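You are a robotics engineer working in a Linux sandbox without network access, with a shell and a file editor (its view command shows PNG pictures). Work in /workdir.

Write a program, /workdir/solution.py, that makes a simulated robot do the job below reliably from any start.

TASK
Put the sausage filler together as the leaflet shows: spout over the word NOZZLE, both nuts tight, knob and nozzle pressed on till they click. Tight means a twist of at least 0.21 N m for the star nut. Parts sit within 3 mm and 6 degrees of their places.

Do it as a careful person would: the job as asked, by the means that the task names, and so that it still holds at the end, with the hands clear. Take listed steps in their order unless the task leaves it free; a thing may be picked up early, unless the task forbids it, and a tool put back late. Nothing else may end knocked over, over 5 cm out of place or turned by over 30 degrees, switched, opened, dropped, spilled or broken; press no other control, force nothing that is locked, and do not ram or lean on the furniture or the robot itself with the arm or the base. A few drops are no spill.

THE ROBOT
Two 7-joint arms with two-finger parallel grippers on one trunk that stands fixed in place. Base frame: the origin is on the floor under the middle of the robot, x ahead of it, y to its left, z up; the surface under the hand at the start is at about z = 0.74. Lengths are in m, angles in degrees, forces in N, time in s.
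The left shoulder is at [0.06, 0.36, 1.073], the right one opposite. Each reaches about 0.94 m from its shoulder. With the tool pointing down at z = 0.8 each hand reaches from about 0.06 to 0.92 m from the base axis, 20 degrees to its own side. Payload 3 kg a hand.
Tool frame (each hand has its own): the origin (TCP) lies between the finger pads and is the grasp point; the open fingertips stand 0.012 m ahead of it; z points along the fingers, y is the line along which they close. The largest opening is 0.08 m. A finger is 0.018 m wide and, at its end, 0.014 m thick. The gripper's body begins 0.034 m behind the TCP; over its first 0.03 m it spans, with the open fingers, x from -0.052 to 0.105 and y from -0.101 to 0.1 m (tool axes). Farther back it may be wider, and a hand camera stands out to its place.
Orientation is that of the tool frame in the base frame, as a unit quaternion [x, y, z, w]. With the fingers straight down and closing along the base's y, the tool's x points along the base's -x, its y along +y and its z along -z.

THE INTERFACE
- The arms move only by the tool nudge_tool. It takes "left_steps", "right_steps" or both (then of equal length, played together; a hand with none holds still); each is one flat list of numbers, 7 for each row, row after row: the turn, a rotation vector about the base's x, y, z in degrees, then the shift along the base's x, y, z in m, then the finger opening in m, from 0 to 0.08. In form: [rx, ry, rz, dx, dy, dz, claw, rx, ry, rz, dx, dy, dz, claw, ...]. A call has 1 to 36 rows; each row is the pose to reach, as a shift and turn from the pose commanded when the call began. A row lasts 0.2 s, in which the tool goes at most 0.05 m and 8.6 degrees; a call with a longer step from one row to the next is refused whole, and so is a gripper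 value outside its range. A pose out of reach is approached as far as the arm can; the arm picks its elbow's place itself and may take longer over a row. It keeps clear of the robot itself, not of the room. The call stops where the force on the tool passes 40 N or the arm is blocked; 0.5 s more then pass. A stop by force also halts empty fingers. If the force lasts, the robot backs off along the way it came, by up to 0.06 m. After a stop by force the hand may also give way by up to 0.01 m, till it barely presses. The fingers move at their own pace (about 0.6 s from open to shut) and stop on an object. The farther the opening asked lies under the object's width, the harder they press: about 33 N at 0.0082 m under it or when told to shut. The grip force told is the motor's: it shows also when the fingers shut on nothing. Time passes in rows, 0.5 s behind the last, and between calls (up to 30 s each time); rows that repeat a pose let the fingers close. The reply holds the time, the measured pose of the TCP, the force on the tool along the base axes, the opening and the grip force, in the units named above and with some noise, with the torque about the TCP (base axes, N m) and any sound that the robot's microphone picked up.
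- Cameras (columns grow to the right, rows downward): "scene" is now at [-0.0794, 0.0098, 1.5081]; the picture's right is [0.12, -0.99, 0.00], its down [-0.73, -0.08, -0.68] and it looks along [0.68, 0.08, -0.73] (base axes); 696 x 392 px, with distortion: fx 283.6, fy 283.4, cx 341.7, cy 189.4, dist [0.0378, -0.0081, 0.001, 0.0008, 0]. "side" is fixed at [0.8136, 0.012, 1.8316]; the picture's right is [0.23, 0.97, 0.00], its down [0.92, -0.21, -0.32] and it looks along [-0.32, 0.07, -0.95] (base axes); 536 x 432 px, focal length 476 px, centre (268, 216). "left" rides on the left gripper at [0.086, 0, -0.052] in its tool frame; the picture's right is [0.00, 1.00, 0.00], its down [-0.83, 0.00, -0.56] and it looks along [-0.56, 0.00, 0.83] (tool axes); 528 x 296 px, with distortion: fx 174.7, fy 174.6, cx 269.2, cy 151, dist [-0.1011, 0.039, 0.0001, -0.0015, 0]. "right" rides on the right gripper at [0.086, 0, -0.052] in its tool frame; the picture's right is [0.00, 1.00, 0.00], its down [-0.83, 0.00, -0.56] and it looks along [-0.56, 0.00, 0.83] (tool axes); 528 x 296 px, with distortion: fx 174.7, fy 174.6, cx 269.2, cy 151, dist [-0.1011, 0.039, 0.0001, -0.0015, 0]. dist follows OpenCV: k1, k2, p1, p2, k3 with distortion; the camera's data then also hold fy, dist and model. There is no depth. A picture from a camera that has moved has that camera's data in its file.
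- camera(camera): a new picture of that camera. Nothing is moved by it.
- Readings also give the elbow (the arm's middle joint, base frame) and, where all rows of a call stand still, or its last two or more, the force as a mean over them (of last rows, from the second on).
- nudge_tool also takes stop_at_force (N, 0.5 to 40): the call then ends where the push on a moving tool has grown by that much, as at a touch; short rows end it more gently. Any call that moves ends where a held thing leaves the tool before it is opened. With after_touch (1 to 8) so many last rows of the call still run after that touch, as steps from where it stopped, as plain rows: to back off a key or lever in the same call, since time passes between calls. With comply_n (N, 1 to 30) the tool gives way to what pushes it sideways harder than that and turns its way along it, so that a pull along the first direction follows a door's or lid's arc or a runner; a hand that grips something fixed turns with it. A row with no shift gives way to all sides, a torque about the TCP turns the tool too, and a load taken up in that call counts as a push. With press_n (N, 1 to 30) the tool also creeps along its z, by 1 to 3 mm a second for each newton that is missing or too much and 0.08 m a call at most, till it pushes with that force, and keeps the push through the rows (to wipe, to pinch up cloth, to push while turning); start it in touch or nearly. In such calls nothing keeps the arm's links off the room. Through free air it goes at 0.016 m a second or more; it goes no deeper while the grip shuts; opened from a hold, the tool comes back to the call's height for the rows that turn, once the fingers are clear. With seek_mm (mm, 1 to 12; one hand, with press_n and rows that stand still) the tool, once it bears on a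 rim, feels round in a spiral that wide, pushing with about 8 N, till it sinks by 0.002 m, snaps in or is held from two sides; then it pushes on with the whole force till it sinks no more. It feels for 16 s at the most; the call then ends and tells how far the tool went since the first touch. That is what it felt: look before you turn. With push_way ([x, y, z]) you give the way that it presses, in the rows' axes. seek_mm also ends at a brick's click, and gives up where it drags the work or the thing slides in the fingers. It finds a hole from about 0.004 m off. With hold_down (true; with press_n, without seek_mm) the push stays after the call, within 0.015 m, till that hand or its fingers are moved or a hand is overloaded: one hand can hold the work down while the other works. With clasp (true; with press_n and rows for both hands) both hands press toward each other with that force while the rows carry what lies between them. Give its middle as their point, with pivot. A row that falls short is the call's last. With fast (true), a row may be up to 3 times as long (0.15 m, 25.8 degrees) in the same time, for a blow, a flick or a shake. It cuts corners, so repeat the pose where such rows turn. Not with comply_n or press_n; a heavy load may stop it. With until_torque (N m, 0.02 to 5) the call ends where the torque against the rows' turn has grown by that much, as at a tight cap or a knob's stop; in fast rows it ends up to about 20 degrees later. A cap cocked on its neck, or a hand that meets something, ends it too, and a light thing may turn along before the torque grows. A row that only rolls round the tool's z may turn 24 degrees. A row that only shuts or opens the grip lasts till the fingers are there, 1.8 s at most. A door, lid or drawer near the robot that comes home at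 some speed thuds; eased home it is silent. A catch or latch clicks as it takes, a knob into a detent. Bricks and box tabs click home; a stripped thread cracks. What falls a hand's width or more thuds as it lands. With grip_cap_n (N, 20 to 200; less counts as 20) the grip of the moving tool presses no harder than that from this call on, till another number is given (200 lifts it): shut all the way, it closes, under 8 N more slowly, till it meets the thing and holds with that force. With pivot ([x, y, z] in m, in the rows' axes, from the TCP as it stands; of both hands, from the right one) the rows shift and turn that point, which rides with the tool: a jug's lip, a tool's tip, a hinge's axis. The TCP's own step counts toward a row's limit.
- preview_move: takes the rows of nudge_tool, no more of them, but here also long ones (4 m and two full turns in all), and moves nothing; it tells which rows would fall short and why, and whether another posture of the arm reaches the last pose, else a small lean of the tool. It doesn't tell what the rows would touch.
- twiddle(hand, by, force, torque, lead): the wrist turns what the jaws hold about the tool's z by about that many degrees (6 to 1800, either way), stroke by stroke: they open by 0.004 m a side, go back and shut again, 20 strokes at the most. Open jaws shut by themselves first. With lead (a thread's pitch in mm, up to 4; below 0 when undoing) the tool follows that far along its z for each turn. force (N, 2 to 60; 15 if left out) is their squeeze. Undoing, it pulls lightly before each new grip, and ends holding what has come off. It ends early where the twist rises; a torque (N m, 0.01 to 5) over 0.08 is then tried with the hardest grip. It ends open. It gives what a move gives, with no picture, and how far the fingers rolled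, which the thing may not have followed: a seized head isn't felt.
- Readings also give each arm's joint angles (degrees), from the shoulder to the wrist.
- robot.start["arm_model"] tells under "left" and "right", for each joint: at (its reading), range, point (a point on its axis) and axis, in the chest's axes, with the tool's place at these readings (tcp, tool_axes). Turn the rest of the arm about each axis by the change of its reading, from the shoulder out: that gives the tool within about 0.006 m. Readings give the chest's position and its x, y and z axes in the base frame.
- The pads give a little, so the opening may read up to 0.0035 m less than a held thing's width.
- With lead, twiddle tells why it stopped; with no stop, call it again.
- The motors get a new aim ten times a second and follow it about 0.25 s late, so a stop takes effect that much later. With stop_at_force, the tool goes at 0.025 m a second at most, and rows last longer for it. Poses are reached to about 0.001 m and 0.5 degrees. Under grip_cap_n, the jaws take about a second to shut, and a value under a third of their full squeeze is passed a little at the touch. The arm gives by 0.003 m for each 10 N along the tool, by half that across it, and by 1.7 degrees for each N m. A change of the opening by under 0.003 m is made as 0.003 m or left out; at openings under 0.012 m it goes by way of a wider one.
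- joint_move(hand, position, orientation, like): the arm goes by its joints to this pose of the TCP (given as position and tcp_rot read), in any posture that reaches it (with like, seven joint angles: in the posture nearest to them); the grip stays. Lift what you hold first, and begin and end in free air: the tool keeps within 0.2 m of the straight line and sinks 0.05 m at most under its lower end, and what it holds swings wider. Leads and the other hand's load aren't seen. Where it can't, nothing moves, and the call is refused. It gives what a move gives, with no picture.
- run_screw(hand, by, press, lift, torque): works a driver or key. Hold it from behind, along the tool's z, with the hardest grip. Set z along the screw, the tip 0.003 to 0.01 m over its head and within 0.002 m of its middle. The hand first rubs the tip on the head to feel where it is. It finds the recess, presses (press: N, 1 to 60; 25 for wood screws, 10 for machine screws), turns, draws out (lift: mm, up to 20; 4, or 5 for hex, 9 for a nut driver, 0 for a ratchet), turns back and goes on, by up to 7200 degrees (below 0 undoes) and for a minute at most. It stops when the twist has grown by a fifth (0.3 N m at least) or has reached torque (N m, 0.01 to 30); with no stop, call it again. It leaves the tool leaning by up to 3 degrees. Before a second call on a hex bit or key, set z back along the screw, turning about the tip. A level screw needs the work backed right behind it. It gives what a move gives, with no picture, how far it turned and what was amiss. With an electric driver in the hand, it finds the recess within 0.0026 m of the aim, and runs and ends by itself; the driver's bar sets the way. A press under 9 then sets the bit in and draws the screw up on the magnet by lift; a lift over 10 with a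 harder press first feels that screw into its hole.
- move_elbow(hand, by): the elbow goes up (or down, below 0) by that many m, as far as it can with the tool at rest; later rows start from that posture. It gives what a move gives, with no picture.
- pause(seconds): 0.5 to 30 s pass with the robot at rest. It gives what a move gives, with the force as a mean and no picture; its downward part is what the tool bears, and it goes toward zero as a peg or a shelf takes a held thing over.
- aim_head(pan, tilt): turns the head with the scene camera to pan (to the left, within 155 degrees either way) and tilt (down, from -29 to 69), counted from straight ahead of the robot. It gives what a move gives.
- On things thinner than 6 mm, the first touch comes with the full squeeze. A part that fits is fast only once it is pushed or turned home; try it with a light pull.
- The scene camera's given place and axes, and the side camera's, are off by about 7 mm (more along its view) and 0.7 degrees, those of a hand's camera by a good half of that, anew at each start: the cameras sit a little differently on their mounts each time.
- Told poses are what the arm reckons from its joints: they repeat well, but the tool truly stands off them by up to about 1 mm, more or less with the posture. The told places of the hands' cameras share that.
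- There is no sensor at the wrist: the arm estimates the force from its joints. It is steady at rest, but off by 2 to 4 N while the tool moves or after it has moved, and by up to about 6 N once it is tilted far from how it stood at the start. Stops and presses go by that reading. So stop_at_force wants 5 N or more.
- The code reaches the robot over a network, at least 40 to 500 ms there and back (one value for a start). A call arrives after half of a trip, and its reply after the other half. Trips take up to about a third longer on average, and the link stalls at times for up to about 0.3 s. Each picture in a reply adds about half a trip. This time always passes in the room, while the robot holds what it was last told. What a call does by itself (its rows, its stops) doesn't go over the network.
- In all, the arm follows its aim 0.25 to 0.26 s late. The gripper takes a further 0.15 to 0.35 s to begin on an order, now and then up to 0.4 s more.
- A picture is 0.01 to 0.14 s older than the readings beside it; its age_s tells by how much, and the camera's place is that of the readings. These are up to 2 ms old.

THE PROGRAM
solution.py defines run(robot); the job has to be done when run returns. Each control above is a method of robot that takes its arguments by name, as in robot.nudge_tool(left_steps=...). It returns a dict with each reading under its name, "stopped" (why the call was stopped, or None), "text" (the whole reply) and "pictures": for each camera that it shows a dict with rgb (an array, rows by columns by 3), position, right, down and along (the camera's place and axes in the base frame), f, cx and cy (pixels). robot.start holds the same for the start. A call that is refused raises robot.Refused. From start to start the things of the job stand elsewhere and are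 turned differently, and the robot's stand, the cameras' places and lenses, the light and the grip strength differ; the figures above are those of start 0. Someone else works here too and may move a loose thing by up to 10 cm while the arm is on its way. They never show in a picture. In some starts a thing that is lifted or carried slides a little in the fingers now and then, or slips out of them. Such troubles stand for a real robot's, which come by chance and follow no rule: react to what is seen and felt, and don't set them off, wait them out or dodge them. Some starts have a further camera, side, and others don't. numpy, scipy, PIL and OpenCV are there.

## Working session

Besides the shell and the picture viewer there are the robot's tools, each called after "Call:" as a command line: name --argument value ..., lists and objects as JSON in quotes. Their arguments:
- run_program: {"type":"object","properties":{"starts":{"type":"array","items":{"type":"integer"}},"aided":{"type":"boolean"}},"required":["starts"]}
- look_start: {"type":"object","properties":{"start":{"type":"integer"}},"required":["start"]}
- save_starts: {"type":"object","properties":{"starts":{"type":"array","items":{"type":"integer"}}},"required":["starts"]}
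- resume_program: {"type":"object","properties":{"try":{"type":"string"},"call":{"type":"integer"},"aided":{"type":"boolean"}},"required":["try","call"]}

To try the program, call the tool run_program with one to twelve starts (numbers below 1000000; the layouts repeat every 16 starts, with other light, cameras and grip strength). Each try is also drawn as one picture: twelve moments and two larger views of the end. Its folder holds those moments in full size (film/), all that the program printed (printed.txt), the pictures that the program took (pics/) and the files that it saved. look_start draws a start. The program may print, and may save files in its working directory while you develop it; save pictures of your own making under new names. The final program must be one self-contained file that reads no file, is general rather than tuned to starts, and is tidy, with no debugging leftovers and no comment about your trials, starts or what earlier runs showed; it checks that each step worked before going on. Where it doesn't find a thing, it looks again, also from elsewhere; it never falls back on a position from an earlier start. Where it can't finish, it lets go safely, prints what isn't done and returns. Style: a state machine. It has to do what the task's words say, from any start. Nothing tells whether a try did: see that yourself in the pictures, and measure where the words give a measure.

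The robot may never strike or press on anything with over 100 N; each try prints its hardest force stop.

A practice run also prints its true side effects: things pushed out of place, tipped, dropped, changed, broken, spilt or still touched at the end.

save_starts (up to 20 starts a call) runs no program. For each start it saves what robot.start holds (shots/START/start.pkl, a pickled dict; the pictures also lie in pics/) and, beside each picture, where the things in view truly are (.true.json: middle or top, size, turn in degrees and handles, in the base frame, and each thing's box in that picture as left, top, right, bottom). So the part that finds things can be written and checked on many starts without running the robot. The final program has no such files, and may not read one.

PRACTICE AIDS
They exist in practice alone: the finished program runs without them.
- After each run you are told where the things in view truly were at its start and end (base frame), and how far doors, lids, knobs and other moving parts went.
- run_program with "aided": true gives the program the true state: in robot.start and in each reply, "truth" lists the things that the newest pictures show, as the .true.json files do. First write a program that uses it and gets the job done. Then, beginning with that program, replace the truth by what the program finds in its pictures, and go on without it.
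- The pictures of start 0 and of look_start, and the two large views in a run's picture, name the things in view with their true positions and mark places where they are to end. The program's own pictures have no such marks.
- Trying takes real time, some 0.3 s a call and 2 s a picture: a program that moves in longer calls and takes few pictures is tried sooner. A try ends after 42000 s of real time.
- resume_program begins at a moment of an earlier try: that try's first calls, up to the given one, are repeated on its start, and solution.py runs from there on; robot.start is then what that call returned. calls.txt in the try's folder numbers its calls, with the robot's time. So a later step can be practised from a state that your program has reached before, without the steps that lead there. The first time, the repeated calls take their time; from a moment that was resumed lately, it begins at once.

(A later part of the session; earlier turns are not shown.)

```bash
cd /workdir && cat src/40_arm.py src/45_plan.py
```

```text
# ---------------------------------------------------------------- arms

DOWN = np.diag([-1.0, 1.0, -1.0])
OPEN = 0.08
UPPER_ARM, FOREARM = 0.3266, 0.3928
# Where the left hand waits, and the middle of its arm's links then; mirrored for the right.
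PARKED = np.array([0.62, 0.58, 1.07])
PARKED_LINKS = np.vstack([np.linspace([0.06, 0.36, 1.07], [0.19, 0.4, 1.37], 8), np.linspace([0.19, 0.4, 1.37], [0.6, 0.57, 1.28], 10)])


def attitude(yaw=0.0, tilt=0.0):
    """The tool's axes. At yaw 0 the camera is on the robot's side; a tilt of 34 makes it look straight down."""
    return turn(EZ, yaw) @ turn(EY, tilt) @ DOWN


def looking_at(target, rotation, distance):
    return pose(target - rotation @ apply(CAMERA, EZ * distance), rotation)


class Arm:
    """One arm with its gripper and camera. Its readings come from the rig's latest reply."""

    def __init__(self, rig, side):
        self.rig, self.side = rig, side
        self.sign = 1 if side == "left" else -1
        self.claw = OPEN
        self.mount, self.grey = np.zeros(7), np.zeros(3)
        self.offset = np.zeros(3)
        chest = pose(rig.readings["chest position"], np.array(rig.readings["chest axes"]).T)
        self.shoulder = apply(chest, rig.readings["arm_model"][side]["point"][0])

    def reading(self, name):
        return self.rig.readings[f"{self.side}_{name}"]

    @property
    def pose(self):
        return pose(self.position, Rotation.from_quat(self.reading("tcp_rot")).as_matrix())

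    @property
    def position(self):
        return self.reading("position") + self.offset

    @property
    def opening(self):
        return self.reading("width")

    @property
    def joints(self):
        return self.reading("joint angles")

    @property
    def force(self):
        return np.array(self.reading("contact_force"), float)

    def split(self, tool):
        """A pose's attitude as a lean from the vertical and a yaw, the yaw within the wrist's range."""
        lean = swing(-EZ, tool[:3, 2])
        middle = heading(tool[:3, 3] - self.shoulder) - 45.0 * self.sign
        return rotvec(lean), middle + wrap(heading(lean.T @ tool[:3, 1]) - 90 - middle)

    def wrist(self, tool):
        """With the elbow up: the wrist's frame (the tool's, x toward the forearm) and the forearm's (z toward the elbow)."""
        knuckle = centre = apply(tool, [0, 0, -0.21])
        for _ in range(3):
            span, way = np.linalg.norm(centre - self.shoulder), unit(centre - self.shoulder)
            along = (UPPER_ARM ** 2 - FOREARM ** 2 + span ** 2) / (2 * span)
            elbow = self.shoulder + way * along + unit(EZ - way * way[2]) * math.sqrt(max(UPPER_ARM ** 2 - along ** 2, 0))
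            across = unit(np.cross(tool[:3, 2], elbow - knuckle))
            centre = knuckle + 0.088 * np.cross(across, tool[:3, 2])
        return (pose(tool[:3, 3], frame_of(across, tool[:3, 2])),
                pose(centre, frame_of(-across * self.sign, unit(elbow - centre))))

    def slack(self, tool):
        """How far the pose lies within the arm's reach and clear of the waiting arm, in m; a joint's degree counts as a mm."""
        wrist, forearm = self.wrist(tool)
        reach, elbow = forearm[:3, 3] - self.shoulder, apply(forearm, EZ * FOREARM) - self.shoulder
        span, bearing = np.linalg.norm(reach), heading(reach)
        roll = -heading(wrist[:3, :3].T @ tool[:3, 0])
        yaw = self.split(tool)[1] - heading(tool[:3, 3] - self.shoulder)
        spare = min(160 - abs(wrap(roll + 45 * self.sign)), 160 - abs(yaw + 45 * self.sign),
                    145 - angle(wrist[:3, 1], level(bearing + 90)))
        apart = np.linalg.norm(PARKED_LINKS * (1, -self.sign, 1) - apply(tool, [0, 0, -0.21]), axis=1).min()
        return min(UPPER_ARM + FOREARM - 0.015 - span, span - 0.2, spare * MM, elbow @ level(bearing) + 0.25, apart - 0.2)

    def awkwardness(self, tool):
        """A cost for rolling the wrist and the forearm far from their middles and for reaching over to the other arm's side."""
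        bearing = heading(tool[:3, 3] - self.shoulder)
        roll, twist = self.split(tool)[1] - bearing + 25 * self.sign, angle(self.wrist(tool)[0][:3, 1], level(bearing + 90))
        return (roll / 110) ** 2 + (twist / 90) ** 2 + max(0.05 - self.sign * tool[1, 3], 0) * 5

    def boxes(self, tool, opening):
        """The fingers, the hand, the wrist and the forearm at this pose."""
        half = opening / 2 / MM
        fingers = [box(x0, x1, side * (half + y0), side * (half + y1), z0, z1)
                   for x0, x1, y0, y1, z0, z1 in FINGER_BOXES for side in (1, -1)]
        wrist, forearm = self.wrist(tool)
        return placed(tool, fingers + HAND_BOXES) + placed(wrist, WRIST_BOXES) + placed(forearm, FOREARM_BOXES)

    def line(self, start, end, step=0.04, spin=7.5):
        """Poses from start to end, at most one row's way apart. The wrist turns the way that its stops allow."""
        (lean0, yaw0), (lean1, yaw1), now = self.split(start), self.split(end), self.split(self.pose)[1]
        if abs(wrap(yaw0 - now)) < 30:
            rolled = heading(self.position - self.shoulder) + self.sign * self.joints[6]
            yaw0 = rolled + wrap(yaw0 - rolled)
        if abs(wrap(yaw1 - yaw0)) < 30:
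            yaw1 = yaw0 + wrap(yaw1 - yaw0)
        sweep = math.hypot(math.degrees(np.linalg.norm(lean1 - lean0)), yaw1 - yaw0) * 1.1
        count = max(1, math.ceil(np.linalg.norm(end[:3, 3] - start[:3, 3]) / step), math.ceil(sweep / spin))
        return [pose(start[:3, 3] + (end[:3, 3] - start[:3, 3]) * s,
                     Rotation.from_rotvec(lean0 + (lean1 - lean0) * s).as_matrix() @ attitude(yaw0 + (yaw1 - yaw0) * s))
                for s in np.arange(1, count + 1) / count]

    def at(self, target, within):
        return np.linalg.norm(self.position - target[:3, 3]) < within and turn_between(self.pose, target) < 4

    def rows(self, poses):
        here = self.pose
        return {f"{self.side}_steps": [float(v) for t in poses for v in (
            *np.degrees(rotvec(t[:3, :3] @ here[:3, :3].T)), *(t[:3, 3] - here[:3, 3]), self.claw)]}

    def stretch(self, poses):
        """As many of the first poses as one call can take."""
        here = self.pose
        return poses[:([turn_between(here, t) > 150 for t in poses[:36]] + [True]).index(True, 1)]

    def play(self, poses, **options):
        """Runs through the poses, as far as the arm follows them; tells why it stopped, or None."""
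        while True:
            first = self.stretch(poses)
            stopped = self.rig.call("nudge_tool", **self.rows(first), **options)["stopped"]
            if stopped or len(first) == len(poses) or not self.at(first[-1], 8 * MM):
                return stopped
            poses = self.line(self.pose, poses[len(first)]) + poses[len(first) + 1:]

    def path(self, targets, step=0.04, spin=7.5):
        """Rows through the targets, with a halt at each so that no corner is cut."""
        poses = [self.pose]
        for target in targets:
            poses += self.line(poses[-1], target, step, spin) + [target]
        return poses[1:]

    def move(self, *targets, claw=None, step=0.04, spin=7.5, **options):
        self.claw = self.claw if claw is None else float(np.clip(claw, 0, OPEN))
        return self.play(self.path(targets, step, spin), **options)

    def jams(self, targets):
        """Whether a joint would come to its end on setting out through the targets."""
        return "at its end" in self.rig.call("preview_move", **self.rows(self.stretch(self.path(targets))))["text"]

    def grip(self, claw, **options):
        self.claw = float(np.clip(claw, 0, OPEN))
        self.play([self.pose] * 3, **options)

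    def push(self, force, way, seconds=3.0, **options):
        """Presses along the way with this force."""
        return self.play([self.pose] * round(seconds / 0.2), press_n=float(force), push_way=[float(v) for v in way], **options)

    def relax(self, way):
        """Takes back the push that a press along the way has left."""
        give = 0.25 * MM * (1 + (way @ self.pose[:3, 2]) ** 2)
        self.move(shifted(self.pose, -way * give * max(-self.force @ way - 1, 0)), step=4 * MM)

    @property
    def wound(self):
        """Whether the shoulder and the upper arm have turned far against each other."""
        return abs(self.joints[0]) > 75 or abs(self.joints[2]) > 60

    def swing(self, target):
        """Goes by the joints, through free air, into a posture in which they all have room to turn."""
        bearing = heading(target[:3, 3] - self.shoulder)
        like = [-self.sign * bearing - 10, 20, 10, 95, 0, 65, self.sign * (self.split(target)[1] - bearing)]
        return self.rig.call("joint_move", hand=self.side, position=(target[:3, 3] - self.offset).tolist(),
                             orientation=Rotation.from_matrix(target[:3, :3]).as_quat().tolist(),
                             like=[float(degrees) for degrees in like])["stopped"]

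    def look(self):
        picture = self.rig.call("camera", camera=self.side)["pictures"][self.side]
        view = View(picture, self.mount, self.opening, self.grey)
        self.offset = view.tool[:3, 3] - self.reading("position")
        return view


class Rig:
    """The robot's interface, with the latest readings and sounds."""

    def __init__(self, robot):
        self.robot = robot
        self.readings = dict(robot.start)
        self.clicks = self.slips = 0
        self.left, self.right = Arm(self, "left"), Arm(self, "right")
        self.arms = (self.left, self.right)

    def call(self, tool, **arguments):
        reply = getattr(self.robot, tool)(**arguments)
        self.readings.update(reply)
        self.clicks += any(line.startswith("heard") and ("snap" in line or "click" in line) for line in reply["text"].split("\n"))
        self.slips += "left the tool" in reply["text"]
        return reply


# ---------------------------------------------------------------- steps and grips

# A part's seat on its base. Along its way in, counted back from the seat: where it is clear of everything,
# where it enters and where the hand lets go; and the push (N) that seats it.
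Step = namedtuple("Step", "name kind base seat clear mouth short push")
STEPS = [
    Step("outlet head", "head", "stand", at_mm(0, 0, 16), 12 * MM, 4 * MM, 0, 8),
    Step("sealing ring", "ring", "head", at_mm(0, 0, 33.5), 14 * MM, 14 * MM, 12.5 * MM, 0),
    Step("barrel", "barrel", "head", at_mm(0, 0, 38.5), 9 * MM, 9 * MM, 0, 14),
    Step("plunger", "plunger", "barrel", at_mm(0, 0, 0), 105 * MM, 105 * MM, 0, 28),
    Step("cross bar", "bar", "stand", at_mm(0, 0, 159.5), 62 * MM, 29 * MM, 0, 0),
    Step("guide bush", "bush", "plunger", at_mm(0, 0, 107), 60 * MM, 60 * MM, 0, 22),
    Step("right star nut", "nut", "stand", at_mm(0, -ROD_Y, 171.5), 17 * MM, 17 * MM, 7.3 * MM, 0),
    Step("left star nut", "nut", "stand", at_mm(0, ROD_Y, 171.5), 17 * MM, 17 * MM, 7.3 * MM, 0),
    Step("knob", "knob", "plunger", at_mm(0, 0, 154.3), 13 * MM, 13 * MM, 0, 28),
    Step("nozzle", "nozzle", "head", at_mm(-40, 0, 18.5, turn(EY, -90)), 16 * MM, 16 * MM, 0, 28),
]

# In mm: the height on the part's axis that the pads take, how far the TCP stays behind it,
# how far it lies aside along the closing line, and the part's width there.
Grip = namedtuple("Grip", "height back aside width")
GRIPS = {"head": Grip(43, 5, 32.5, 5), "ring": Grip(5, 9.5, 26.5, 7), "barrel": Grip(95, 3, 0, 60),
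         "plunger": Grip(158, 2, 0, 10), "bar": Grip(8, 7, 0, 36), "bush": Grip(18, 9, 0, 28), "nut": Grip(15, 8, 0, 31),
         "knob": Grip(20.5, 2, 0, 43), "nozzle": Grip(19.5, 4, 0, 26)}
RIGHTING_GRIPS = {"head": [Grip(40, 0, 0, 69)], "plunger": [Grip(42, 0, 0, 10)], "bush": [Grip(15, 0, 0, 28)],
                  "nozzle": [GRIPS["nozzle"], Grip(44, 0, 0, 19), Grip(58, 0, 0, 16)]}
# In mm: the height on the part at which the fingertips can press it home, and their opening for that.
BEARINGS = {"head": (47, 52), "ring": (5, 25), "barrel": (105, 44), "plunger": (167, 0), "bar": (12, 0), "bush": (20, 14),
            "nut": (22, 0), "knob": (30, 0), "nozzle": (85, 0)}
BAR_OFF_CENTRE = 35.0
PLAY = 19 * MM
HOVER = 0.06
AMPLE = 4 * MM
RUN_UP, LONGEST_SHOVE = 7 * MM, 0.05
# Where a fingertip can bear on the lying nozzle's cone: the height and the radius there.
CONE = 30 * MM, 11 * MM
# Nearer to the robot than this, a hand has little room to lean.
CRAMPED_X = 0.42
NEVER = math.inf

Grasp = namedtuple("Grasp", "pose width cost")
Plan = namedtuple("Plan", "cost arm grasp direct room")
Shove = namedtuple("Shove", "cost arm tool opening shift")


def grasp_of(grip, spin, lean=0.0, along=0.0):
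    """A grasp, with the tool's pose in the part's frame."""
    tool = spun(np.eye(4), spin) @ at_mm(along, grip.aside, grip.height, attitude(0, lean)) @ at_mm(0, 0, -grip.back)
    return Grasp(tool, grip.width * MM, 0.0)


def all_round(kind, grip, step=15):
    """The grip, on either side for a wall, with the spins from which the part can be taken."""
    spins = (90, -90) if kind == "bar" else range(-90, 270, 36 if kind == "nut" else step)
    return itertools.product(dict.fromkeys([grip, grip._replace(aside=-grip.aside)]), spins)


def fitting_grasps(part):
    """The grasps with which the part can go straight into its seat."""
    grip = GRIPS[part.kind]
    if part.kind == "nozzle":
        return [grasp_of(grip, heading(part.pose[2, :3]), lean) for lean in (62, 65, 68)] if part.tilt > 60 else []
    if part.tilt > 25:
        return []
    if part.kind == "bar":
        return [grasp_of(grip, spin, lean, BAR_OFF_CENTRE)._replace(cost=lean / 5) for spin in (90, -90) for lean in (0, 10)]
    return [grasp_of(*way, lean) for lean in ((0, 15, -15) if part.kind == "plunger" else (0,)) for way in all_round(part.kind, grip)]


def plumb_grasps(part):
    """Grasps with the hand about upright for a part that leans on something; the pads will turn it square."""
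    grasps, grip = [], GRIPS[part.kind]
    for way, lean in itertools.product(all_round(part.kind, grip, 5), (0, 5, -5)):
        grasp = grasp_of(*way)
        pads = apply(grasp.pose, EZ * grip.back * MM)
        tool = turned(grasp.pose, swing(-EZ, -part.pose[2, :3]), pads)
        grasps.append(Grasp(turned(tool, turn(tool[:3, 1], lean), pads), grasp.width, 1 + abs(tool[2, 1]) * 10))
    return grasps


def relay_grasps(part):
    """The grasps with which the part can be stood up or laid down elsewhere."""
    grasps, up = plumb_grasps(part) if 3 < part.tilt < 50 else [], part.pose[2, :3]
    if part.tilt < 25:
        grip = GRIPS[part.kind]._replace(height=78, width=14) if part.kind == "nozzle" else GRIPS[part.kind]
        variants = [(0, -25), (0, 0), (0, 25)] if part.kind == "bar" else [(0, 0)] if grip.aside else [(0, 0), (20, 0), (-20, 0)]
        if part.kind in ("nut", "knob"):
            grasps += [grasp_of(*way)._replace(cost=3) for way in all_round(part.kind, grip._replace(back=grip.back + 3.5))]
        return grasps + [grasp_of(*way, *variant) for way in all_round(part.kind, grip) for variant in variants]
    for grip, back, spin, lean in itertools.product(RIGHTING_GRIPS.get(part.kind, [GRIPS[part.kind]]), (2, 5, 8), (0, 180),
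                                                    (-15, 0, 15, 25, 31, 38, 45, 52)):
        grasp = grasp_of(grip._replace(back=back), heading(up) + spin, (lean - part.tilt) if spin else (part.tilt - lean))
        for skew in (0, -20, 20, -35, 35, -45, 45) if part.kind == "nozzle" and lean < 20 else (0,):
            grasps.append(Grasp(turned(grasp.pose, turn(up, skew), EZ * grip.height * MM),
                                grasp.width + abs(skew) * 0.4 * MM, back / 6 + abs(skew) / 10 + (grip.width < 20)))
    return grasps


def held_by(grasp):
    """The part's pose in the tool's frame once the pads have turned it square to them."""
    held = inverse(grasp.pose)
    return turned(held, swing(held[:3, 2], held[:3, 2] * (1, 0, 1)), np.zeros(3))


def aligned(kind, seat, held, rotation):
    """The tool's pose that has the held part at its seat, as near to the rotation as the part's symmetry allows."""
    m = seat[:3, :3].T @ rotation @ held[:3, :3]
    spin = math.degrees(math.atan2(m[1, 0] - m[0, 1], m[0, 0] + m[1, 1]))
    if kind in ("head", "bar"):
        spin -= wrap(spin, PERIOD[kind])
    return spun(seat, spin) @ inverse(held)


def load_box(part, held):
    return held @ pose(part.shape.middle), (part.shape.high - part.shape.low) / 2


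def ridge(heights):
    """The indices of the corners of a string drawn taut over the heights."""
    corners = []
    for k, height in enumerate(heights):
        while len(corners) > 1 and heights[corners[-1]] < np.interp(corners[-1], (corners[-2], k), (heights[corners[-2]], height)) + 1e-6:
            corners.pop()
        corners.append(k)
    return corners


class Planner:
    """Chooses arms, grips and ways for handling one part, clear of everything else in the scene."""

    def __init__(self, scene, arms, part=None, busy=()):
        self.scene, self.arms, self.part = scene, arms, part
        rests = [thing for thing in scene.fixtures if part and thing.kind == f"{part.kind} rests" and not part.held
                 and part.tilt < 3 and flat(thing.middle - part.middle) < 0.01]
        self.cloud = np.vstack([scene.cloud(part, *rests), *(wires(arm.boxes(arm.pose, arm.opening)) for arm in busy)])
        self.known = {}

    def room(self, boxes):
        """How far the boxes stay from the things, and from the board and the table."""
        edges = wires(boxes)
        near = np.all((self.cloud > edges.min(0) - 0.05) & (self.cloud < edges.max(0) + 0.05), 1)
        return min(gap(self.cloud[near], boxes), gap(edges, self.scene.walls)), gap(edges, self.scene.floors)

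    def strain(self, arm, tool, opening, lift=HOVER):
        """The cost of coming down to this pose: low with room and reach to spare, NEVER without."""
        key = (arm.side, opening, lift, (np.round(tool, 4) + 0.0).tobytes())
            self.known[key] = NEVER
            slack = min(arm.slack(tool), arm.slack(raised(tool, lift)),
                        arm.slack(raised(tool, self.scene.rods_cleared + 0.02 - tool[2, 3])) + 5 * MM)
            if slack > 0:
                room, floor = self.room(arm.boxes(tool, opening))
                if min(room, floor) > 0.5 * MM:
                    room = min(room, self.room(arm.boxes(raised(tool, 0.03), opening))[0])
                if min(room, floor) > 0.5 * MM:
                    self.known[key] = (20 * MM / min(room + 2 * MM, 20 * MM) + 3 * MM / min(floor + MM, 4 * MM)
                                       + max(0.04 - slack, 0) / 0.015 + arm.awkwardness(tool))

    def pick_cost(self, arm, grasp):
        if gap(self.part.shape.cloud, placed(grasp.pose, HAND_BOXES)) < 2 * MM:
            return NEVER
        tool = self.part.pose @ grasp.pose
        failures = sum(1 if turn_between(tool, tried) < 20 else 0.3 for hand, tried in self.part.failed if hand is arm)
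        return (grasp.cost + angle(tool[:3, 2], -EZ) / 15 + 3 * failures
                + self.strain(arm, tool, min(grasp.width + PLAY, OPEN)))

    def seating(self, arm, step, held):
        """The cost and the tool's pose for bringing the part, held like this, into its seat."""
        if step.kind == "nut" and angle(held[:3, 2], -EZ) > 5:
            return NEVER, None
        seat = self.scene.seat(step)
        seat = shifted(seat, seat[:3, 2] * step.short)
        yaws = [0] if step.kind == "nozzle" else range(0, 360, 15)
        tools = [aligned(step.kind, seat, held, self.scene.stand.pose[:3, :3] @ attitude(yaw)) for yaw in yaws]
        opening = GRIPS[step.kind].width * MM + PLAY * 0.6
        lift = 0.06 if step.kind == "nozzle" else max(step.clear - step.short + 0.02, self.scene.rods_cleared - seat[2, 3])
        return min(((self.strain(arm, tool, opening, lift), tool) for tool in tools), key=lambda found: found[0])

    def spots(self):
        """Places on the board that both arms reach and that have free room round them, the best first."""
        points = apply(self.scene.board, lattice((0.12, 0.02), (0.36, 0.02), (0, 1)))
        room = cKDTree(self.scene.cloud(self.part)[:, :2]).query(points[:, :2])[0]
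        reach = [min(arm.slack(pose(point + EZ * 0.1, DOWN)) for arm in self.arms) for point in points]
        worth = (np.minimum(room, 0.08) + np.minimum(self.scene.within_board(points), 0.06) + np.clip(reach, -0.02, 0.03)
                 - 0.03 * np.linalg.norm(points - self.part.middle, axis=1) - 0.3 * np.maximum(CRAMPED_X - points[:, 0], 0))
        chosen = []
        for k in np.argsort(-worth):
            if room[k] > self.part.shape.high[0] + 0.015 and all(flat(points[k] - other) > 0.08 for other in chosen):
                chosen.append(points[k])
        return chosen[:3]

    def put_down(self, arm, held, width, spots):
        """The cost and the tool's pose for setting the held part on the board: upright, or else lying toward the robot."""
        part, best = self.part, (NEVER, None)
        axis, lying = DOWN @ held[:3, 2], float(np.clip(part.tilt, 60, 95))
        for tilt, extra in [(95, 0)] if part.kind == "nozzle" else [(0, 0), (lying, 12)]:
            wanted = turn(EZ, heading(axis)) @ turn(EY, tilt) @ EZ
            full = angle(axis, wanted)
            for lean, (rank, spot), yaw in itertools.product(
                    sorted({min(full, most) for most in (62, 52, 45, 38, 31, 25)}, reverse=True), enumerate(spots), range(0, 360, 30)):
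                if full - lean > (0.1 if part.shape.high[2] > 0.1 else 16):
                    continue
                rotation = turn(EZ, yaw) @ (turn(np.cross(axis, wanted), lean) @ DOWN if lean > 0.1 else DOWN)
                cost = extra + (full - lean) / 4 + lean / 20 + rank / 2 + (angle(rotation @ held[:3, 2], -EX) / 15 if tilt else 0)
                if cost + 1.7 < best[0]:
                    points = apply(pose(rotation=rotation) @ held, part.shape.cloud)
                    tool = pose(spot - np.r_[(points.min(0) + points.max(0))[:2] / 2, points[:, 2].min()], rotation)
                    if self.room([load_box(part, tool @ held)])[0] > 8 * MM:
                        cost += self.strain(arm, tool, min(width + PLAY, OPEN))
                        best = min(best, (cost, tool), key=lambda found: found[0])
        return best

    def plan(self, step, direct):
        """The cheapest way to take the part up, either to fit it or to set it down better; None where there is none."""
        best = None
        spots = [] if direct else self.spots()
        grasps = fitting_grasps(self.part) if direct else relay_grasps(self.part)
        picks = [(self.pick_cost(arm, grasp), arm, grasp) for arm in self.arms for grasp in grasps]
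        for cost, arm, grasp in sorted(picks, key=lambda pick: pick[0]):
            if cost + 2 >= (best.cost if best else NEVER):
                break
            held = held_by(grasp)
            cost += (self.seating(arm, step, held) if direct else self.put_down(arm, held, grasp.width, spots))[0]
            if cost < (best.cost if best else NEVER):
                room = self.room(arm.boxes(self.part.pose @ grasp.pose, min(grasp.width + PLAY, OPEN)))[0]
                best = Plan(cost, arm, grasp, direct, room)
        return best

    def pushers(self):
        """Ways to push the lying nozzle along: with the shut fingers behind an end, or with one open finger on its cone."""
        part, ways = self.part, []
        floor, axis = apply(part.pose, part.shape.cloud)[:, 2].min(), heading(part.pose[:3, 2])
        for side, skew, lean in itertools.product((90, -90), range(-20, 21, 10), range(-30, 31, 5)):
            cost, rotation, along = abs(skew) / 12 + abs(lean) / 10, attitude(axis + side + skew, lean), level(axis + skew)
            for end, sign in ((0, 1), (part.shape.high[2], -1)):
                tips = np.r_[apply(part.pose, EZ * end)[:2], floor + (3.5 + abs(lean) / 7) * MM] - sign * along * (0.015 + RUN_UP)
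                ways.append((cost, pose(tips, rotation) @ pose(-EZ * FINGERTIP), 0.0, sign * level(axis)))
            for opening, roll in itertools.product((0.045, OPEN), (0, 10)):
                centre = apply(part.pose, EZ * CONE[0])
                tool = pose(centre - along * opening / 2, rotation) @ pose(-EZ * (FINGERTIP + CONE[1]))
                ways.append((cost + 3 + roll / 10, turned(tool, turn(np.cross(along, EZ), roll), centre), opening, -level(axis)))
        return [Shove(cost + self.strain(arm, tool, opening), arm, tool, opening, way)
                for arm in self.arms for cost, tool, opening, way in ways]

    def shove(self):
        """The cheapest push that takes the nozzle from a tight place toward one where it can be gripped, or None."""
        part, best = self.part, Shove(NEVER, None, None, None, None)
        body, things = apply(part.pose, part.shape.cloud), cKDTree(self.cloud)
        grasps = [grasp_of(GRIPS[part.kind], heading(part.pose[2, :3]) + spin, sign * (part.tilt - lean))
                  for spin, sign in ((0, 1), (180, -1)) for lean in (0, 38)]

        def free(shift):
            points = body + shift
            return min(gap(points, self.scene.walls), things.query(points)[0].min(), gap(points + EZ * 6 * MM, self.scene.floors))

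        least = min(free(np.zeros(3)), 3 * MM) - 2 * MM
        for push, aside in itertools.product(sorted(self.pushers(), key=lambda push: push.cost)[:100], range(-30, 31, 5)):
            way = turn(EZ, aside) @ push.shift
            for length in np.arange(0.02, 0.3, 0.02):
                cost = push.cost + abs(aside) / 6 + length / 0.04
                if (cost >= best.cost or free(way * length) < least
                        or self.strain(push.arm, shifted(push.tool, way * length), push.opening) == NEVER):
                    break
                if any(self.strain(arm, shifted(part.pose, way * (length - 0.015)) @ grasp.pose, grasp.width + PLAY) < 6
                       for arm in self.arms for grasp in grasps):
                    best = push._replace(cost=cost, shift=way * (min(length, LONGEST_SHOVE) + RUN_UP))
        return best if best.arm else None

    def bearing(self, step):
        """The arm, its pose and its opening for pressing the part home with the fingertips."""
        height, opening = BEARINGS[step.kind]
        place = self.part.pose
        if step.kind == "nozzle":
            tools = [pose(apply(place, EZ * (height + 9) * MM), attitude(heading(place[:3, 2]) + yaw)) for yaw in (0, 180)]
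        else:
            aside = BAR_OFF_CENTRE * (step.kind == "bar")
            tools = [place @ at_mm(0, side * aside, height + FINGERTIP / MM, attitude(yaw))
                     for side in (1, -1) for yaw in range(0, 360, 15)]
        cost, arm, tool = min(((self.strain(arm, tool, opening * MM), arm, tool) for arm in self.arms for tool in tools),
                              key=lambda found: found[0])
        return (arm, tool, opening * MM) if cost < NEVER else None

    def viewpoints(self, points, others, count):
        """An arm and up to so many poses from which it sees the points past the others, from different sides."""
        found, chosen, centre = [], [], points.mean(0)
        lowest = self.scene.unknown_top() + FINGERTIP + 0.015
        for arm, distance, tilt, yaw in itertools.product(self.arms, (0.2, 0.26, 0.33), (5, 30), range(0, 360, 30)):
            tool = looking_at(centre, attitude(yaw, tilt), distance)
            if arm.slack(tool) > 0.015 and tool[2, 3] > lowest:
                share = in_sight(points, apply(tool, CAMERA[:3, 3]), others).mean()
                found += [(distance * 20 + arm.awkwardness(tool) - 5 * share, arm, tool)] * bool(share > 0.1)
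        for _, arm, tool in sorted(found, key=lambda view: view[0]):
            ray = apply(tool, CAMERA[:3, 3]) - centre
            if len(chosen) < count and all(hand is arm and angle(ray, other) > 25 for hand, _, other in chosen):
                if min(self.room(arm.boxes(tool, OPEN))) > 0.03 and self.route(arm, tool):
                    chosen.append((arm, tool, ray))
        return [(arm, tool) for arm, tool, _ in chosen]

    def route(self, arm, goal, load=()):
        """Waypoints to the goal: up, across as low as there is room, and down. None where there is no such way."""
        start = arm.pose
        stops = [start] + arm.line(start, goal, 0.03, 12)
        low, least = min(start[2, 3], goal[2, 3]), min(arm.slack(start), 0) - 6 * MM
        if flat(goal[:3, 3] - start[:3, 3]) > 0.06:
            sag = max([FINGERTIP, *(start[2, 3] - wires(placed(start, load))[:, 2] if load else [])])
            low = self.scene.loose_top(self.part) + sag + 0.015

        def height_for(stop):
            best = (6 * MM, None)
            for height in np.arange(low, 1.25, 0.015):
                tool = raised(stop, height - stop[2, 3])
                if arm.slack(tool) > least:
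                    room = min(self.room(arm.boxes(tool, max(arm.claw, arm.opening)) + placed(tool, load)))
                    best = max(best, (room, height), key=lambda found: found[0])
                    if room > 0.025:
                        break
            return best[1]

        needs = [height_for(stop) for stop in stops]
        if None in needs:
            return None
        needs = [max(needs[max(k - 1, 0):k + 2]) for k in range(len(needs))]
        needs[0], needs[-1] = max(needs[0], start[2, 3]), max(needs[-1], goal[2, 3])
        corners = ridge(needs)
        heights = np.interp(range(len(stops)), corners, [needs[k] for k in corners])
        tools = [raised(stop, height - stop[2, 3]) for stop, height in zip(stops, heights)]
        return [tools[k] for k in corners] + [goal] if min(map(arm.slack, tools)) > least - 6 * MM else None
```

```bash
cd /workdir && cat src/50_worker.py
```

```text
# ---------------------------------------------------------------- moving and looking

BOARD_TOP = 0.752
SEEN = 0.16
TOUCH = 7.0
# For the left hand, mirrored for the right: the spot looked at (from the stand), yaw, tilt, distance and opening.
SURVEY_VIEWS = [((-0.04, 0.34), 0, 20, 0.33, 0.08), ((0.02, 0.36), 45, 15, 0.33, 0.05), ((-0.08, 0.28), -70, 15, 0.33, 0.02),
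                ((0.02, 0.08), -50, 20, 0.33, 0.065), ((-0.12, 0.08), 0, 25, 0.31, 0.035), ((0.0, 0.12), 0, 0, 0.37, 0.08)]


class Setback(Exception):
    """Something went other than planned, so that the hands have to come clear and look again."""


class OutOfReach(Setback):
    """The hand met nothing, but can't get to where it was sent."""


class Slip(Setback):
    """The hand has lost its part."""


class Load:
    """A part in a hand: its pose in the tool's frame and the opening at which it is held."""

    def __init__(self, arm, part, held):
        self.arm, self.part, self.held, self.width = arm, part, held, arm.opening
        self.source, self.slips = arm.pose, arm.rig.slips
        self.best, self.landings = 1.0, 0
        part.held = True

    @property
    def pose(self):
        return self.arm.pose @ self.held

    @property
    def lost(self):
        return self.arm.opening < 0.4 * self.width or self.arm.rig.slips > self.slips


class Worker:
    """Moves the arms through the scene and keeps the scene up to date from what they see."""

    def __init__(self, robot):
        self.rig = Rig(robot)
        self.arms = self.rig.arms
        self.hand = self.arms[0]
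        self.scene = self.load = None

    # ------------------------------------------------------------ moving

    def other(self, arm):
        return self.arms[arm is self.arms[0]]

    def mind_load(self):
        if self.load and self.load.lost:
            part = self.load.part
            part.pose = self.load.pose
            part.held, self.load = False, None
            self.scene.drop(part)
            raise Slip(f"the {part.kind} slipped out of the fingers")

    def go(self, arm, *targets, within=3 * MM, **options):
        """Moves through free air."""
        stopped = arm.move(*targets, **options)
        self.mind_load()
        if not stopped and not arm.at(targets[-1], within) and np.linalg.norm(arm.position - targets[-1][:3, 3]) < 0.02:
            stopped = arm.move(targets[-1], **options)
            self.mind_load()
        if stopped:
            if self.scene:
                self.scene.stand.sure = False
                self.scene.struck_at = np.clip(arm.position[2], self.scene.struck_at, self.scene.rods_cleared)
            raise Setback(f"the {arm.side} hand met something")
        if not arm.at(targets[-1], 8 * MM):
            raise OutOfReach(f"the {arm.side} hand can't reach that far")

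    def edge_to(self, arm, target):
        """Moves exactly to the target among things, slowly enough to stop at a touch."""
        self.go(arm, target, within=0.3 * MM, step=5 * MM, spin=3, stop_at_force=10)

    def feel(self, arm, target, force=TOUCH, step=1.5 * MM):
        """Creeps toward the target; tells whether something stopped the hand."""
        stopped = arm.move(target, step=step, spin=2, stop_at_force=force)
        self.mind_load()
        return bool(stopped)

    def travel(self, arm, goal, claw=None, busy=()):
        """Goes to the goal over everything in the scene, with the other arm out of the way unless it is busy."""
        if not busy:
            self.park(self.other(arm))
            self.hand = arm
        self.cross(arm, goal, claw, busy)

    def cross(self, arm, goal, claw=None, busy=()):
        load = self.load if self.load and self.load.arm is arm else None
        arm.claw = arm.claw if claw is None else claw
        if self.scene is None:
            route = [raised(arm.pose, max(1.05 - arm.position[2], 0)), goal, goal]
        else:
            planner = Planner(self.scene, self.arms, load and load.part, busy)
            route = planner.route(arm, goal, [load_box(load.part, load.held)] if load else [])
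        if route is None:
            raise OutOfReach(f"the {arm.side} hand has no free way")
        if self.scene and arm.jams(route[:-1]):
            self.swing_over(arm, route[-2])
        else:
            self.go(arm, *route[:-1])
        if route[-2][2, 3] > goal[2, 3] + 0.1 * MM:
            self.go(arm, goal, step=0.015)

    def swing_over(self, arm, goal):
        """Gets to a goal that needs another posture of the arm, changing to it high over everything."""
        def overhead(tool):
            tools = [raised(tool, max(self.scene.rods_cleared + rise - tool[2, 3], 0)) for rise in (0.2, 0.15, 0.1)]
            return next((high for high in tools if arm.slack(high) > 0.01), tools[-1])

        stopped = arm.move(overhead(arm.pose), step=0.025)
        self.mind_load()
        if stopped or arm.position[2] < self.scene.rods_cleared or arm.swing(overhead(goal)):
            raise OutOfReach(f"the {arm.side} arm can't change its posture")
        self.go(arm, goal, step=0.025)

    def park(self, arm, busy=()):
        aside = pose(PARKED * (1, arm.sign, 1), attitude())
        if not arm.at(aside, 0.02):
            self.cross(arm, aside, busy=busy)
            if arm.wound or arm.joints[1] < 0:
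                arm.swing(arm.pose)

    def let_go(self, way=EZ):
        """Opens the hand and draws it back along the way."""
        arm, part = self.load.arm, self.load.part
        opening, part.pose = self.load.width + PLAY * 0.7, self.load.pose
        part.held, self.load = False, None
        arm.grip(opening)
        if self.feel(arm, shifted(arm.pose, way * 0.045), 12, 5 * MM):
            raise Setback(f"the {arm.side} hand caught on something")

    # ------------------------------------------------------------ looking over the whole place

    def glimpse_stand(self):
        """Roughly where the stand is, by the head's camera."""
        views = [View(self.rig.readings["pictures"][camera]) for camera in ("scene", "left", "right")]
        for arm in self.arms:
            self.park(arm)
        for pan in (0, 25, -25):
            self.rig.call("aim_head", pan=pan, tilt=48)
            views.append(View(self.rig.call("camera", camera="scene")["pictures"]["scene"]))
            score, stand = rough_stand(views, BOARD_TOP)
            if score > 0.3:
                return stand
        raise Setback("the stand is nowhere to be seen")

    def sweep(self, stand):
        """Views of the whole board, a group for each arm."""
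        groups = []
        for arm in self.arms:
            groups.append([])
            self.park(self.other(arm))
            for (x, y), yaw, tilt, distance, opening in SURVEY_VIEWS:
                tool = looking_at(stand[:3, 3] + [x, y * arm.sign, 0.022], attitude(yaw * arm.sign, tilt), distance)
                if self.scene is None:
                    self.go(arm, tool, claw=opening)
                else:
                    self.cross(arm, raised(tool, 0.03), OPEN)
                groups[-1].append(arm.look())
        return groups

    def calibrate(self, groups):
        """Learns how the hands' cameras sit and what they make of grey; gives the stand's pose."""
        mounts = [rough_mount(views[:3]) for views in groups]
        for mount, views in zip(mounts, groups):
            for view in views:
                view.remount(mount)
        near = [view for views in groups for view in views[3:5]]
        stand = rough_stand(near, BOARD_TOP)[1]
        stand = search(SHAPES["stand"], [spun(stand, yaw) for yaw in range(-4, 5, 2)], near,
                       lattice((6 * MM, 2 * MM), (6 * MM, 2 * MM), (12 * MM, 3 * MM)))[0]
        mounts, stand = calibrate(groups, mounts, stand)
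        if agreement(SHAPES["stand"], stand, near) < SURE:
            raise Setback("the stand doesn't show clearly")
        band = lattice((0.085, 0.005), (0.12, 0.005), (0, 1))
        band = apply(stand, band[np.max(np.abs(band[:, :2]) - SHAPES["stand"].high[:2], 1) > 0.01])
        for arm, mount in zip(self.arms, mounts):
            arm.mount = mount
        self.balance(groups, band)
        return facing_the_word(near, stand)

    def balance(self, groups, points):
        """Takes the colour at these points of the board for each camera's grey."""
        for arm, views in zip(self.arms, groups):
            arm.grey = views[0].grey + np.median(np.vstack([view.tones(points[view.sees(points)]) for view in views]), 0)
            for view in views:
                view.grey = arm.grey.astype(np.float32)

    def take_stock(self, groups, stand):
        """Builds the scene from the survey's views."""
        views = groups[0] + groups[1]
        board = find_board(views, stand)
        board = spun(board, 180) if board[0, 0] < 0 else board
        self.balance(groups, apply(board, lattice((0.14, 0.02), (0.4, 0.02), (0, 1))))
        scene = Scene(board, find_leaflet(groups[0][3:] + groups[1][3:], board), stand)
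        mosaic = Mosaic(views, *scene.bounds)
        for kind in [*list(LOOKS)[1:], "nut"]:
            place, score = find(kind, mosaic, scene, scene.others())
            thing = Thing(kind, scene.grounded(kind, place) if score > SEEN else None)
            thing.sure = score > SURE and thing.tilt < 25
            if kind == "holder":
                scene.fixtures += [thing] * bool(score > SEEN)
            else:
                scene.loose.append(thing)
            if f"{kind} rests" in SHAPES and thing.pose is not None and place[2, 3] > scene.board_top + 4 * MM:
                axes = place if kind == "bar" else board
                scene.fixtures.append(Thing(f"{kind} rests", pose([*place[:2, 3], scene.board_top], axes[:3, :3])))
        return scene

    # ------------------------------------------------------------ looking at one thing

    def views_of(self, points, part, count):
        """New views of these points of the part, from different sides."""
        views, points = [], points[::len(points) // 40 + 1]
        for arm, tool in Planner(self.scene, self.arms).viewpoints(points, self.scene.others(part), count):
            try:
                self.travel(arm, tool, OPEN)
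            except OutOfReach:
                continue
            views.append(arm.look())
        return views

    def look_closely(self, part):
        """Looks for a loose part round where it was last seen; tells whether it showed."""
        if part.pose is None:
            return False
        scene = self.scene
        centre = np.r_[part.middle[:2], scene.board_top + 0.02 if part.fell else min(part.middle[2], part.pose[2, 3] + 0.01)]
        for _ in range(2):
            spread = 0.06 if part.fell else 0.01
            views = self.views_of(centre + lattice((spread, spread), (spread, spread), (0, 1)), part, 3 + part.fell)
            if not views:
                return False
            others = scene.others(part)
            found = [settle(part.kind, part.pose, views, others)]
            if found[0][1] < SURE:
                found.append(find(part.kind, Mosaic(views, centre - 0.16, centre + 0.16), scene, others))
            if part.fell and max(score for _, score in found) < SURE:
                found += [settle(part.kind, guess, views, others) for guess in perched(part, centre, views[:3], scene)]
            place, score = max(found, key=lambda candidate: candidate[1])
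            if score < SEEN:
                return False
            part.pose = scene.grounded(part.kind, place)
            if flat(part.middle - centre) < 0.04 and not part.fell:
                break
            centre, part.fell = np.r_[part.middle[:2], min(part.middle[2], part.pose[2, 3] + 0.01)], False
        part.pose = robot_side_up(part)
        part.sure = score > 1.5 * SEEN
        return part.sure

    def look_everywhere(self, part, mistaken):
        """Takes the likeliest place on the whole board for the part's, other than the mistaken ones."""
        groups = self.sweep(self.scene.stand.pose)
        views = groups[0] + groups[1]
        self.track_stand(views)
        part.fell = False
        part.pose = find(part.kind, Mosaic(views, *self.scene.bounds), self.scene,
                         self.scene.others(part) + [(part.shape, place) for place in mistaken])[0]

    def follow(self, part, views, least):
        """Refines a loose part's place; tells whether the newest view still shows it there, at least so well."""
        others = self.scene.others(part)
        prior = leeway([3 * MM, 3 * MM, 0.02 * MM], [0.02, 0.02, 5]) if part.square else leeway([3 * MM, 3 * MM, 0.7 * MM], 4)
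        place = fit(part.shape, part.pose, views, prior, others)
        nearby = search(part.shape, [part.pose], views[-1:], lattice((0.02, 0.001), (0.02, 0.001), (0, 1)), others)[0]
        score, rival = (agreement(part.shape, t, views[-1:], others) for t in (place, fit(part.shape, nearby, views[-1:], prior, others)))
        part.sure = score > max(least, 0.8 * rival)
        if part.sure:
            part.pose = place
        return part.sure

    def notice_changes(self, view, part):
        """Doubts the other loose parts that this view should show clearly and doesn't."""
        for thing in self.scene.loose:
            if thing is not part and thing.sure and flat(thing.middle - part.middle) < 0.25:
                others = self.scene.others(thing)
                if view.sees(apply(thing.pose, thing.shape.cloud), others).mean() > 0.8:
                    place = fit(thing.shape, thing.pose, [view], leeway([2 * MM, 2 * MM, MM], [0.1, 0.1, 3]), others, most=120)
                    thing.sure = merit(thing.kind, place, [view], others) > 0.6 * SEEN

    def track_stand(self, views):
        """Refines the place of the stand with all that is on it; tells whether the views show it there."""
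        scene = self.scene
        filler = Assembly([(thing.shape, thing.pose) for thing in scene.fitted])
        others = scene.others(*scene.fitted)
        slid = search(filler, [spun(scene.stand.pose, yaw) for yaw in range(-9, 10, 3)], views,
                      lattice((0.022, 0.002), (0.022, 0.002), (0, 1)), others, 50)[0]
        place, slid = (fit(filler, guess, views, leeway([3 * MM, 3 * MM, 0.3 * MM], [0.02, 0.02, 2]), others)
                       for guess in (scene.stand.pose, slid))
        score, rival = (agreement(filler, t, views, others) for t in (place, slid))
        if rival > 1.1 * score:
            place, score = slid, rival
        scene.stand.sure = score > 0.3
        if scene.stand.sure:
            scene.move_stand(place)
        return scene.stand.sure

    def refind_stand(self):
        """Looks for the stand afresh, taking it to be turned by less than a right angle."""
        scene = self.scene
        groups = self.sweep(scene.stand.pose)
        near = groups[0][3:] + groups[1][3:]
        score, place = rough_stand(near, scene.board_top)
        if score > 0.1:
            scene.move_stand(max(place, spun(place, 180), key=lambda t: t[:3, 0] @ scene.stand.pose[:3, 0]))
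        return self.track_stand(near)

    def see_load(self, view):
        """Refines how the held part sits in the hand, where it may have slid or turned between the pads."""
        load, axes = self.load, view.tool[:3, :3]
        shape, others = load.part.shape, self.scene.others(load.part)
        expected = view.tool @ load.held
        pads = inverse(load.held)[:3, 3]

        def fitted(guess, degrees):
            place = fit(shape, guess, [view], leeway([2 * MM, MM, MM], degrees, axes), others, pivot=pads)
            return agreement(shape, place, [view], others), place

        score, place = fitted(expected, [0.5, 1, 3])
        if score < 0.9 * load.best:
            guesses = [turned(expected, turn(axes[:, 1], tilt), view.tool[:3, 3]) for tilt in range(-30, 31, 3)]
            shifts = lattice((9 * MM, MM), (0, 1), (12 * MM, MM)) @ axes.T
            slid = max((fitted(guess, [1, 3, 3]) for guess in search(shape, guesses, [view], shifts, others)[:4]),
                       key=lambda found: found[0])
            if slid[0] > 1.1 * score:
                score, place = slid
        load.best = max(load.best, score) if load.best < 1 else score
        load.held, load.part.pose, view.carried = inverse(view.tool) @ place, place, [(shape, place)]
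        return score
```

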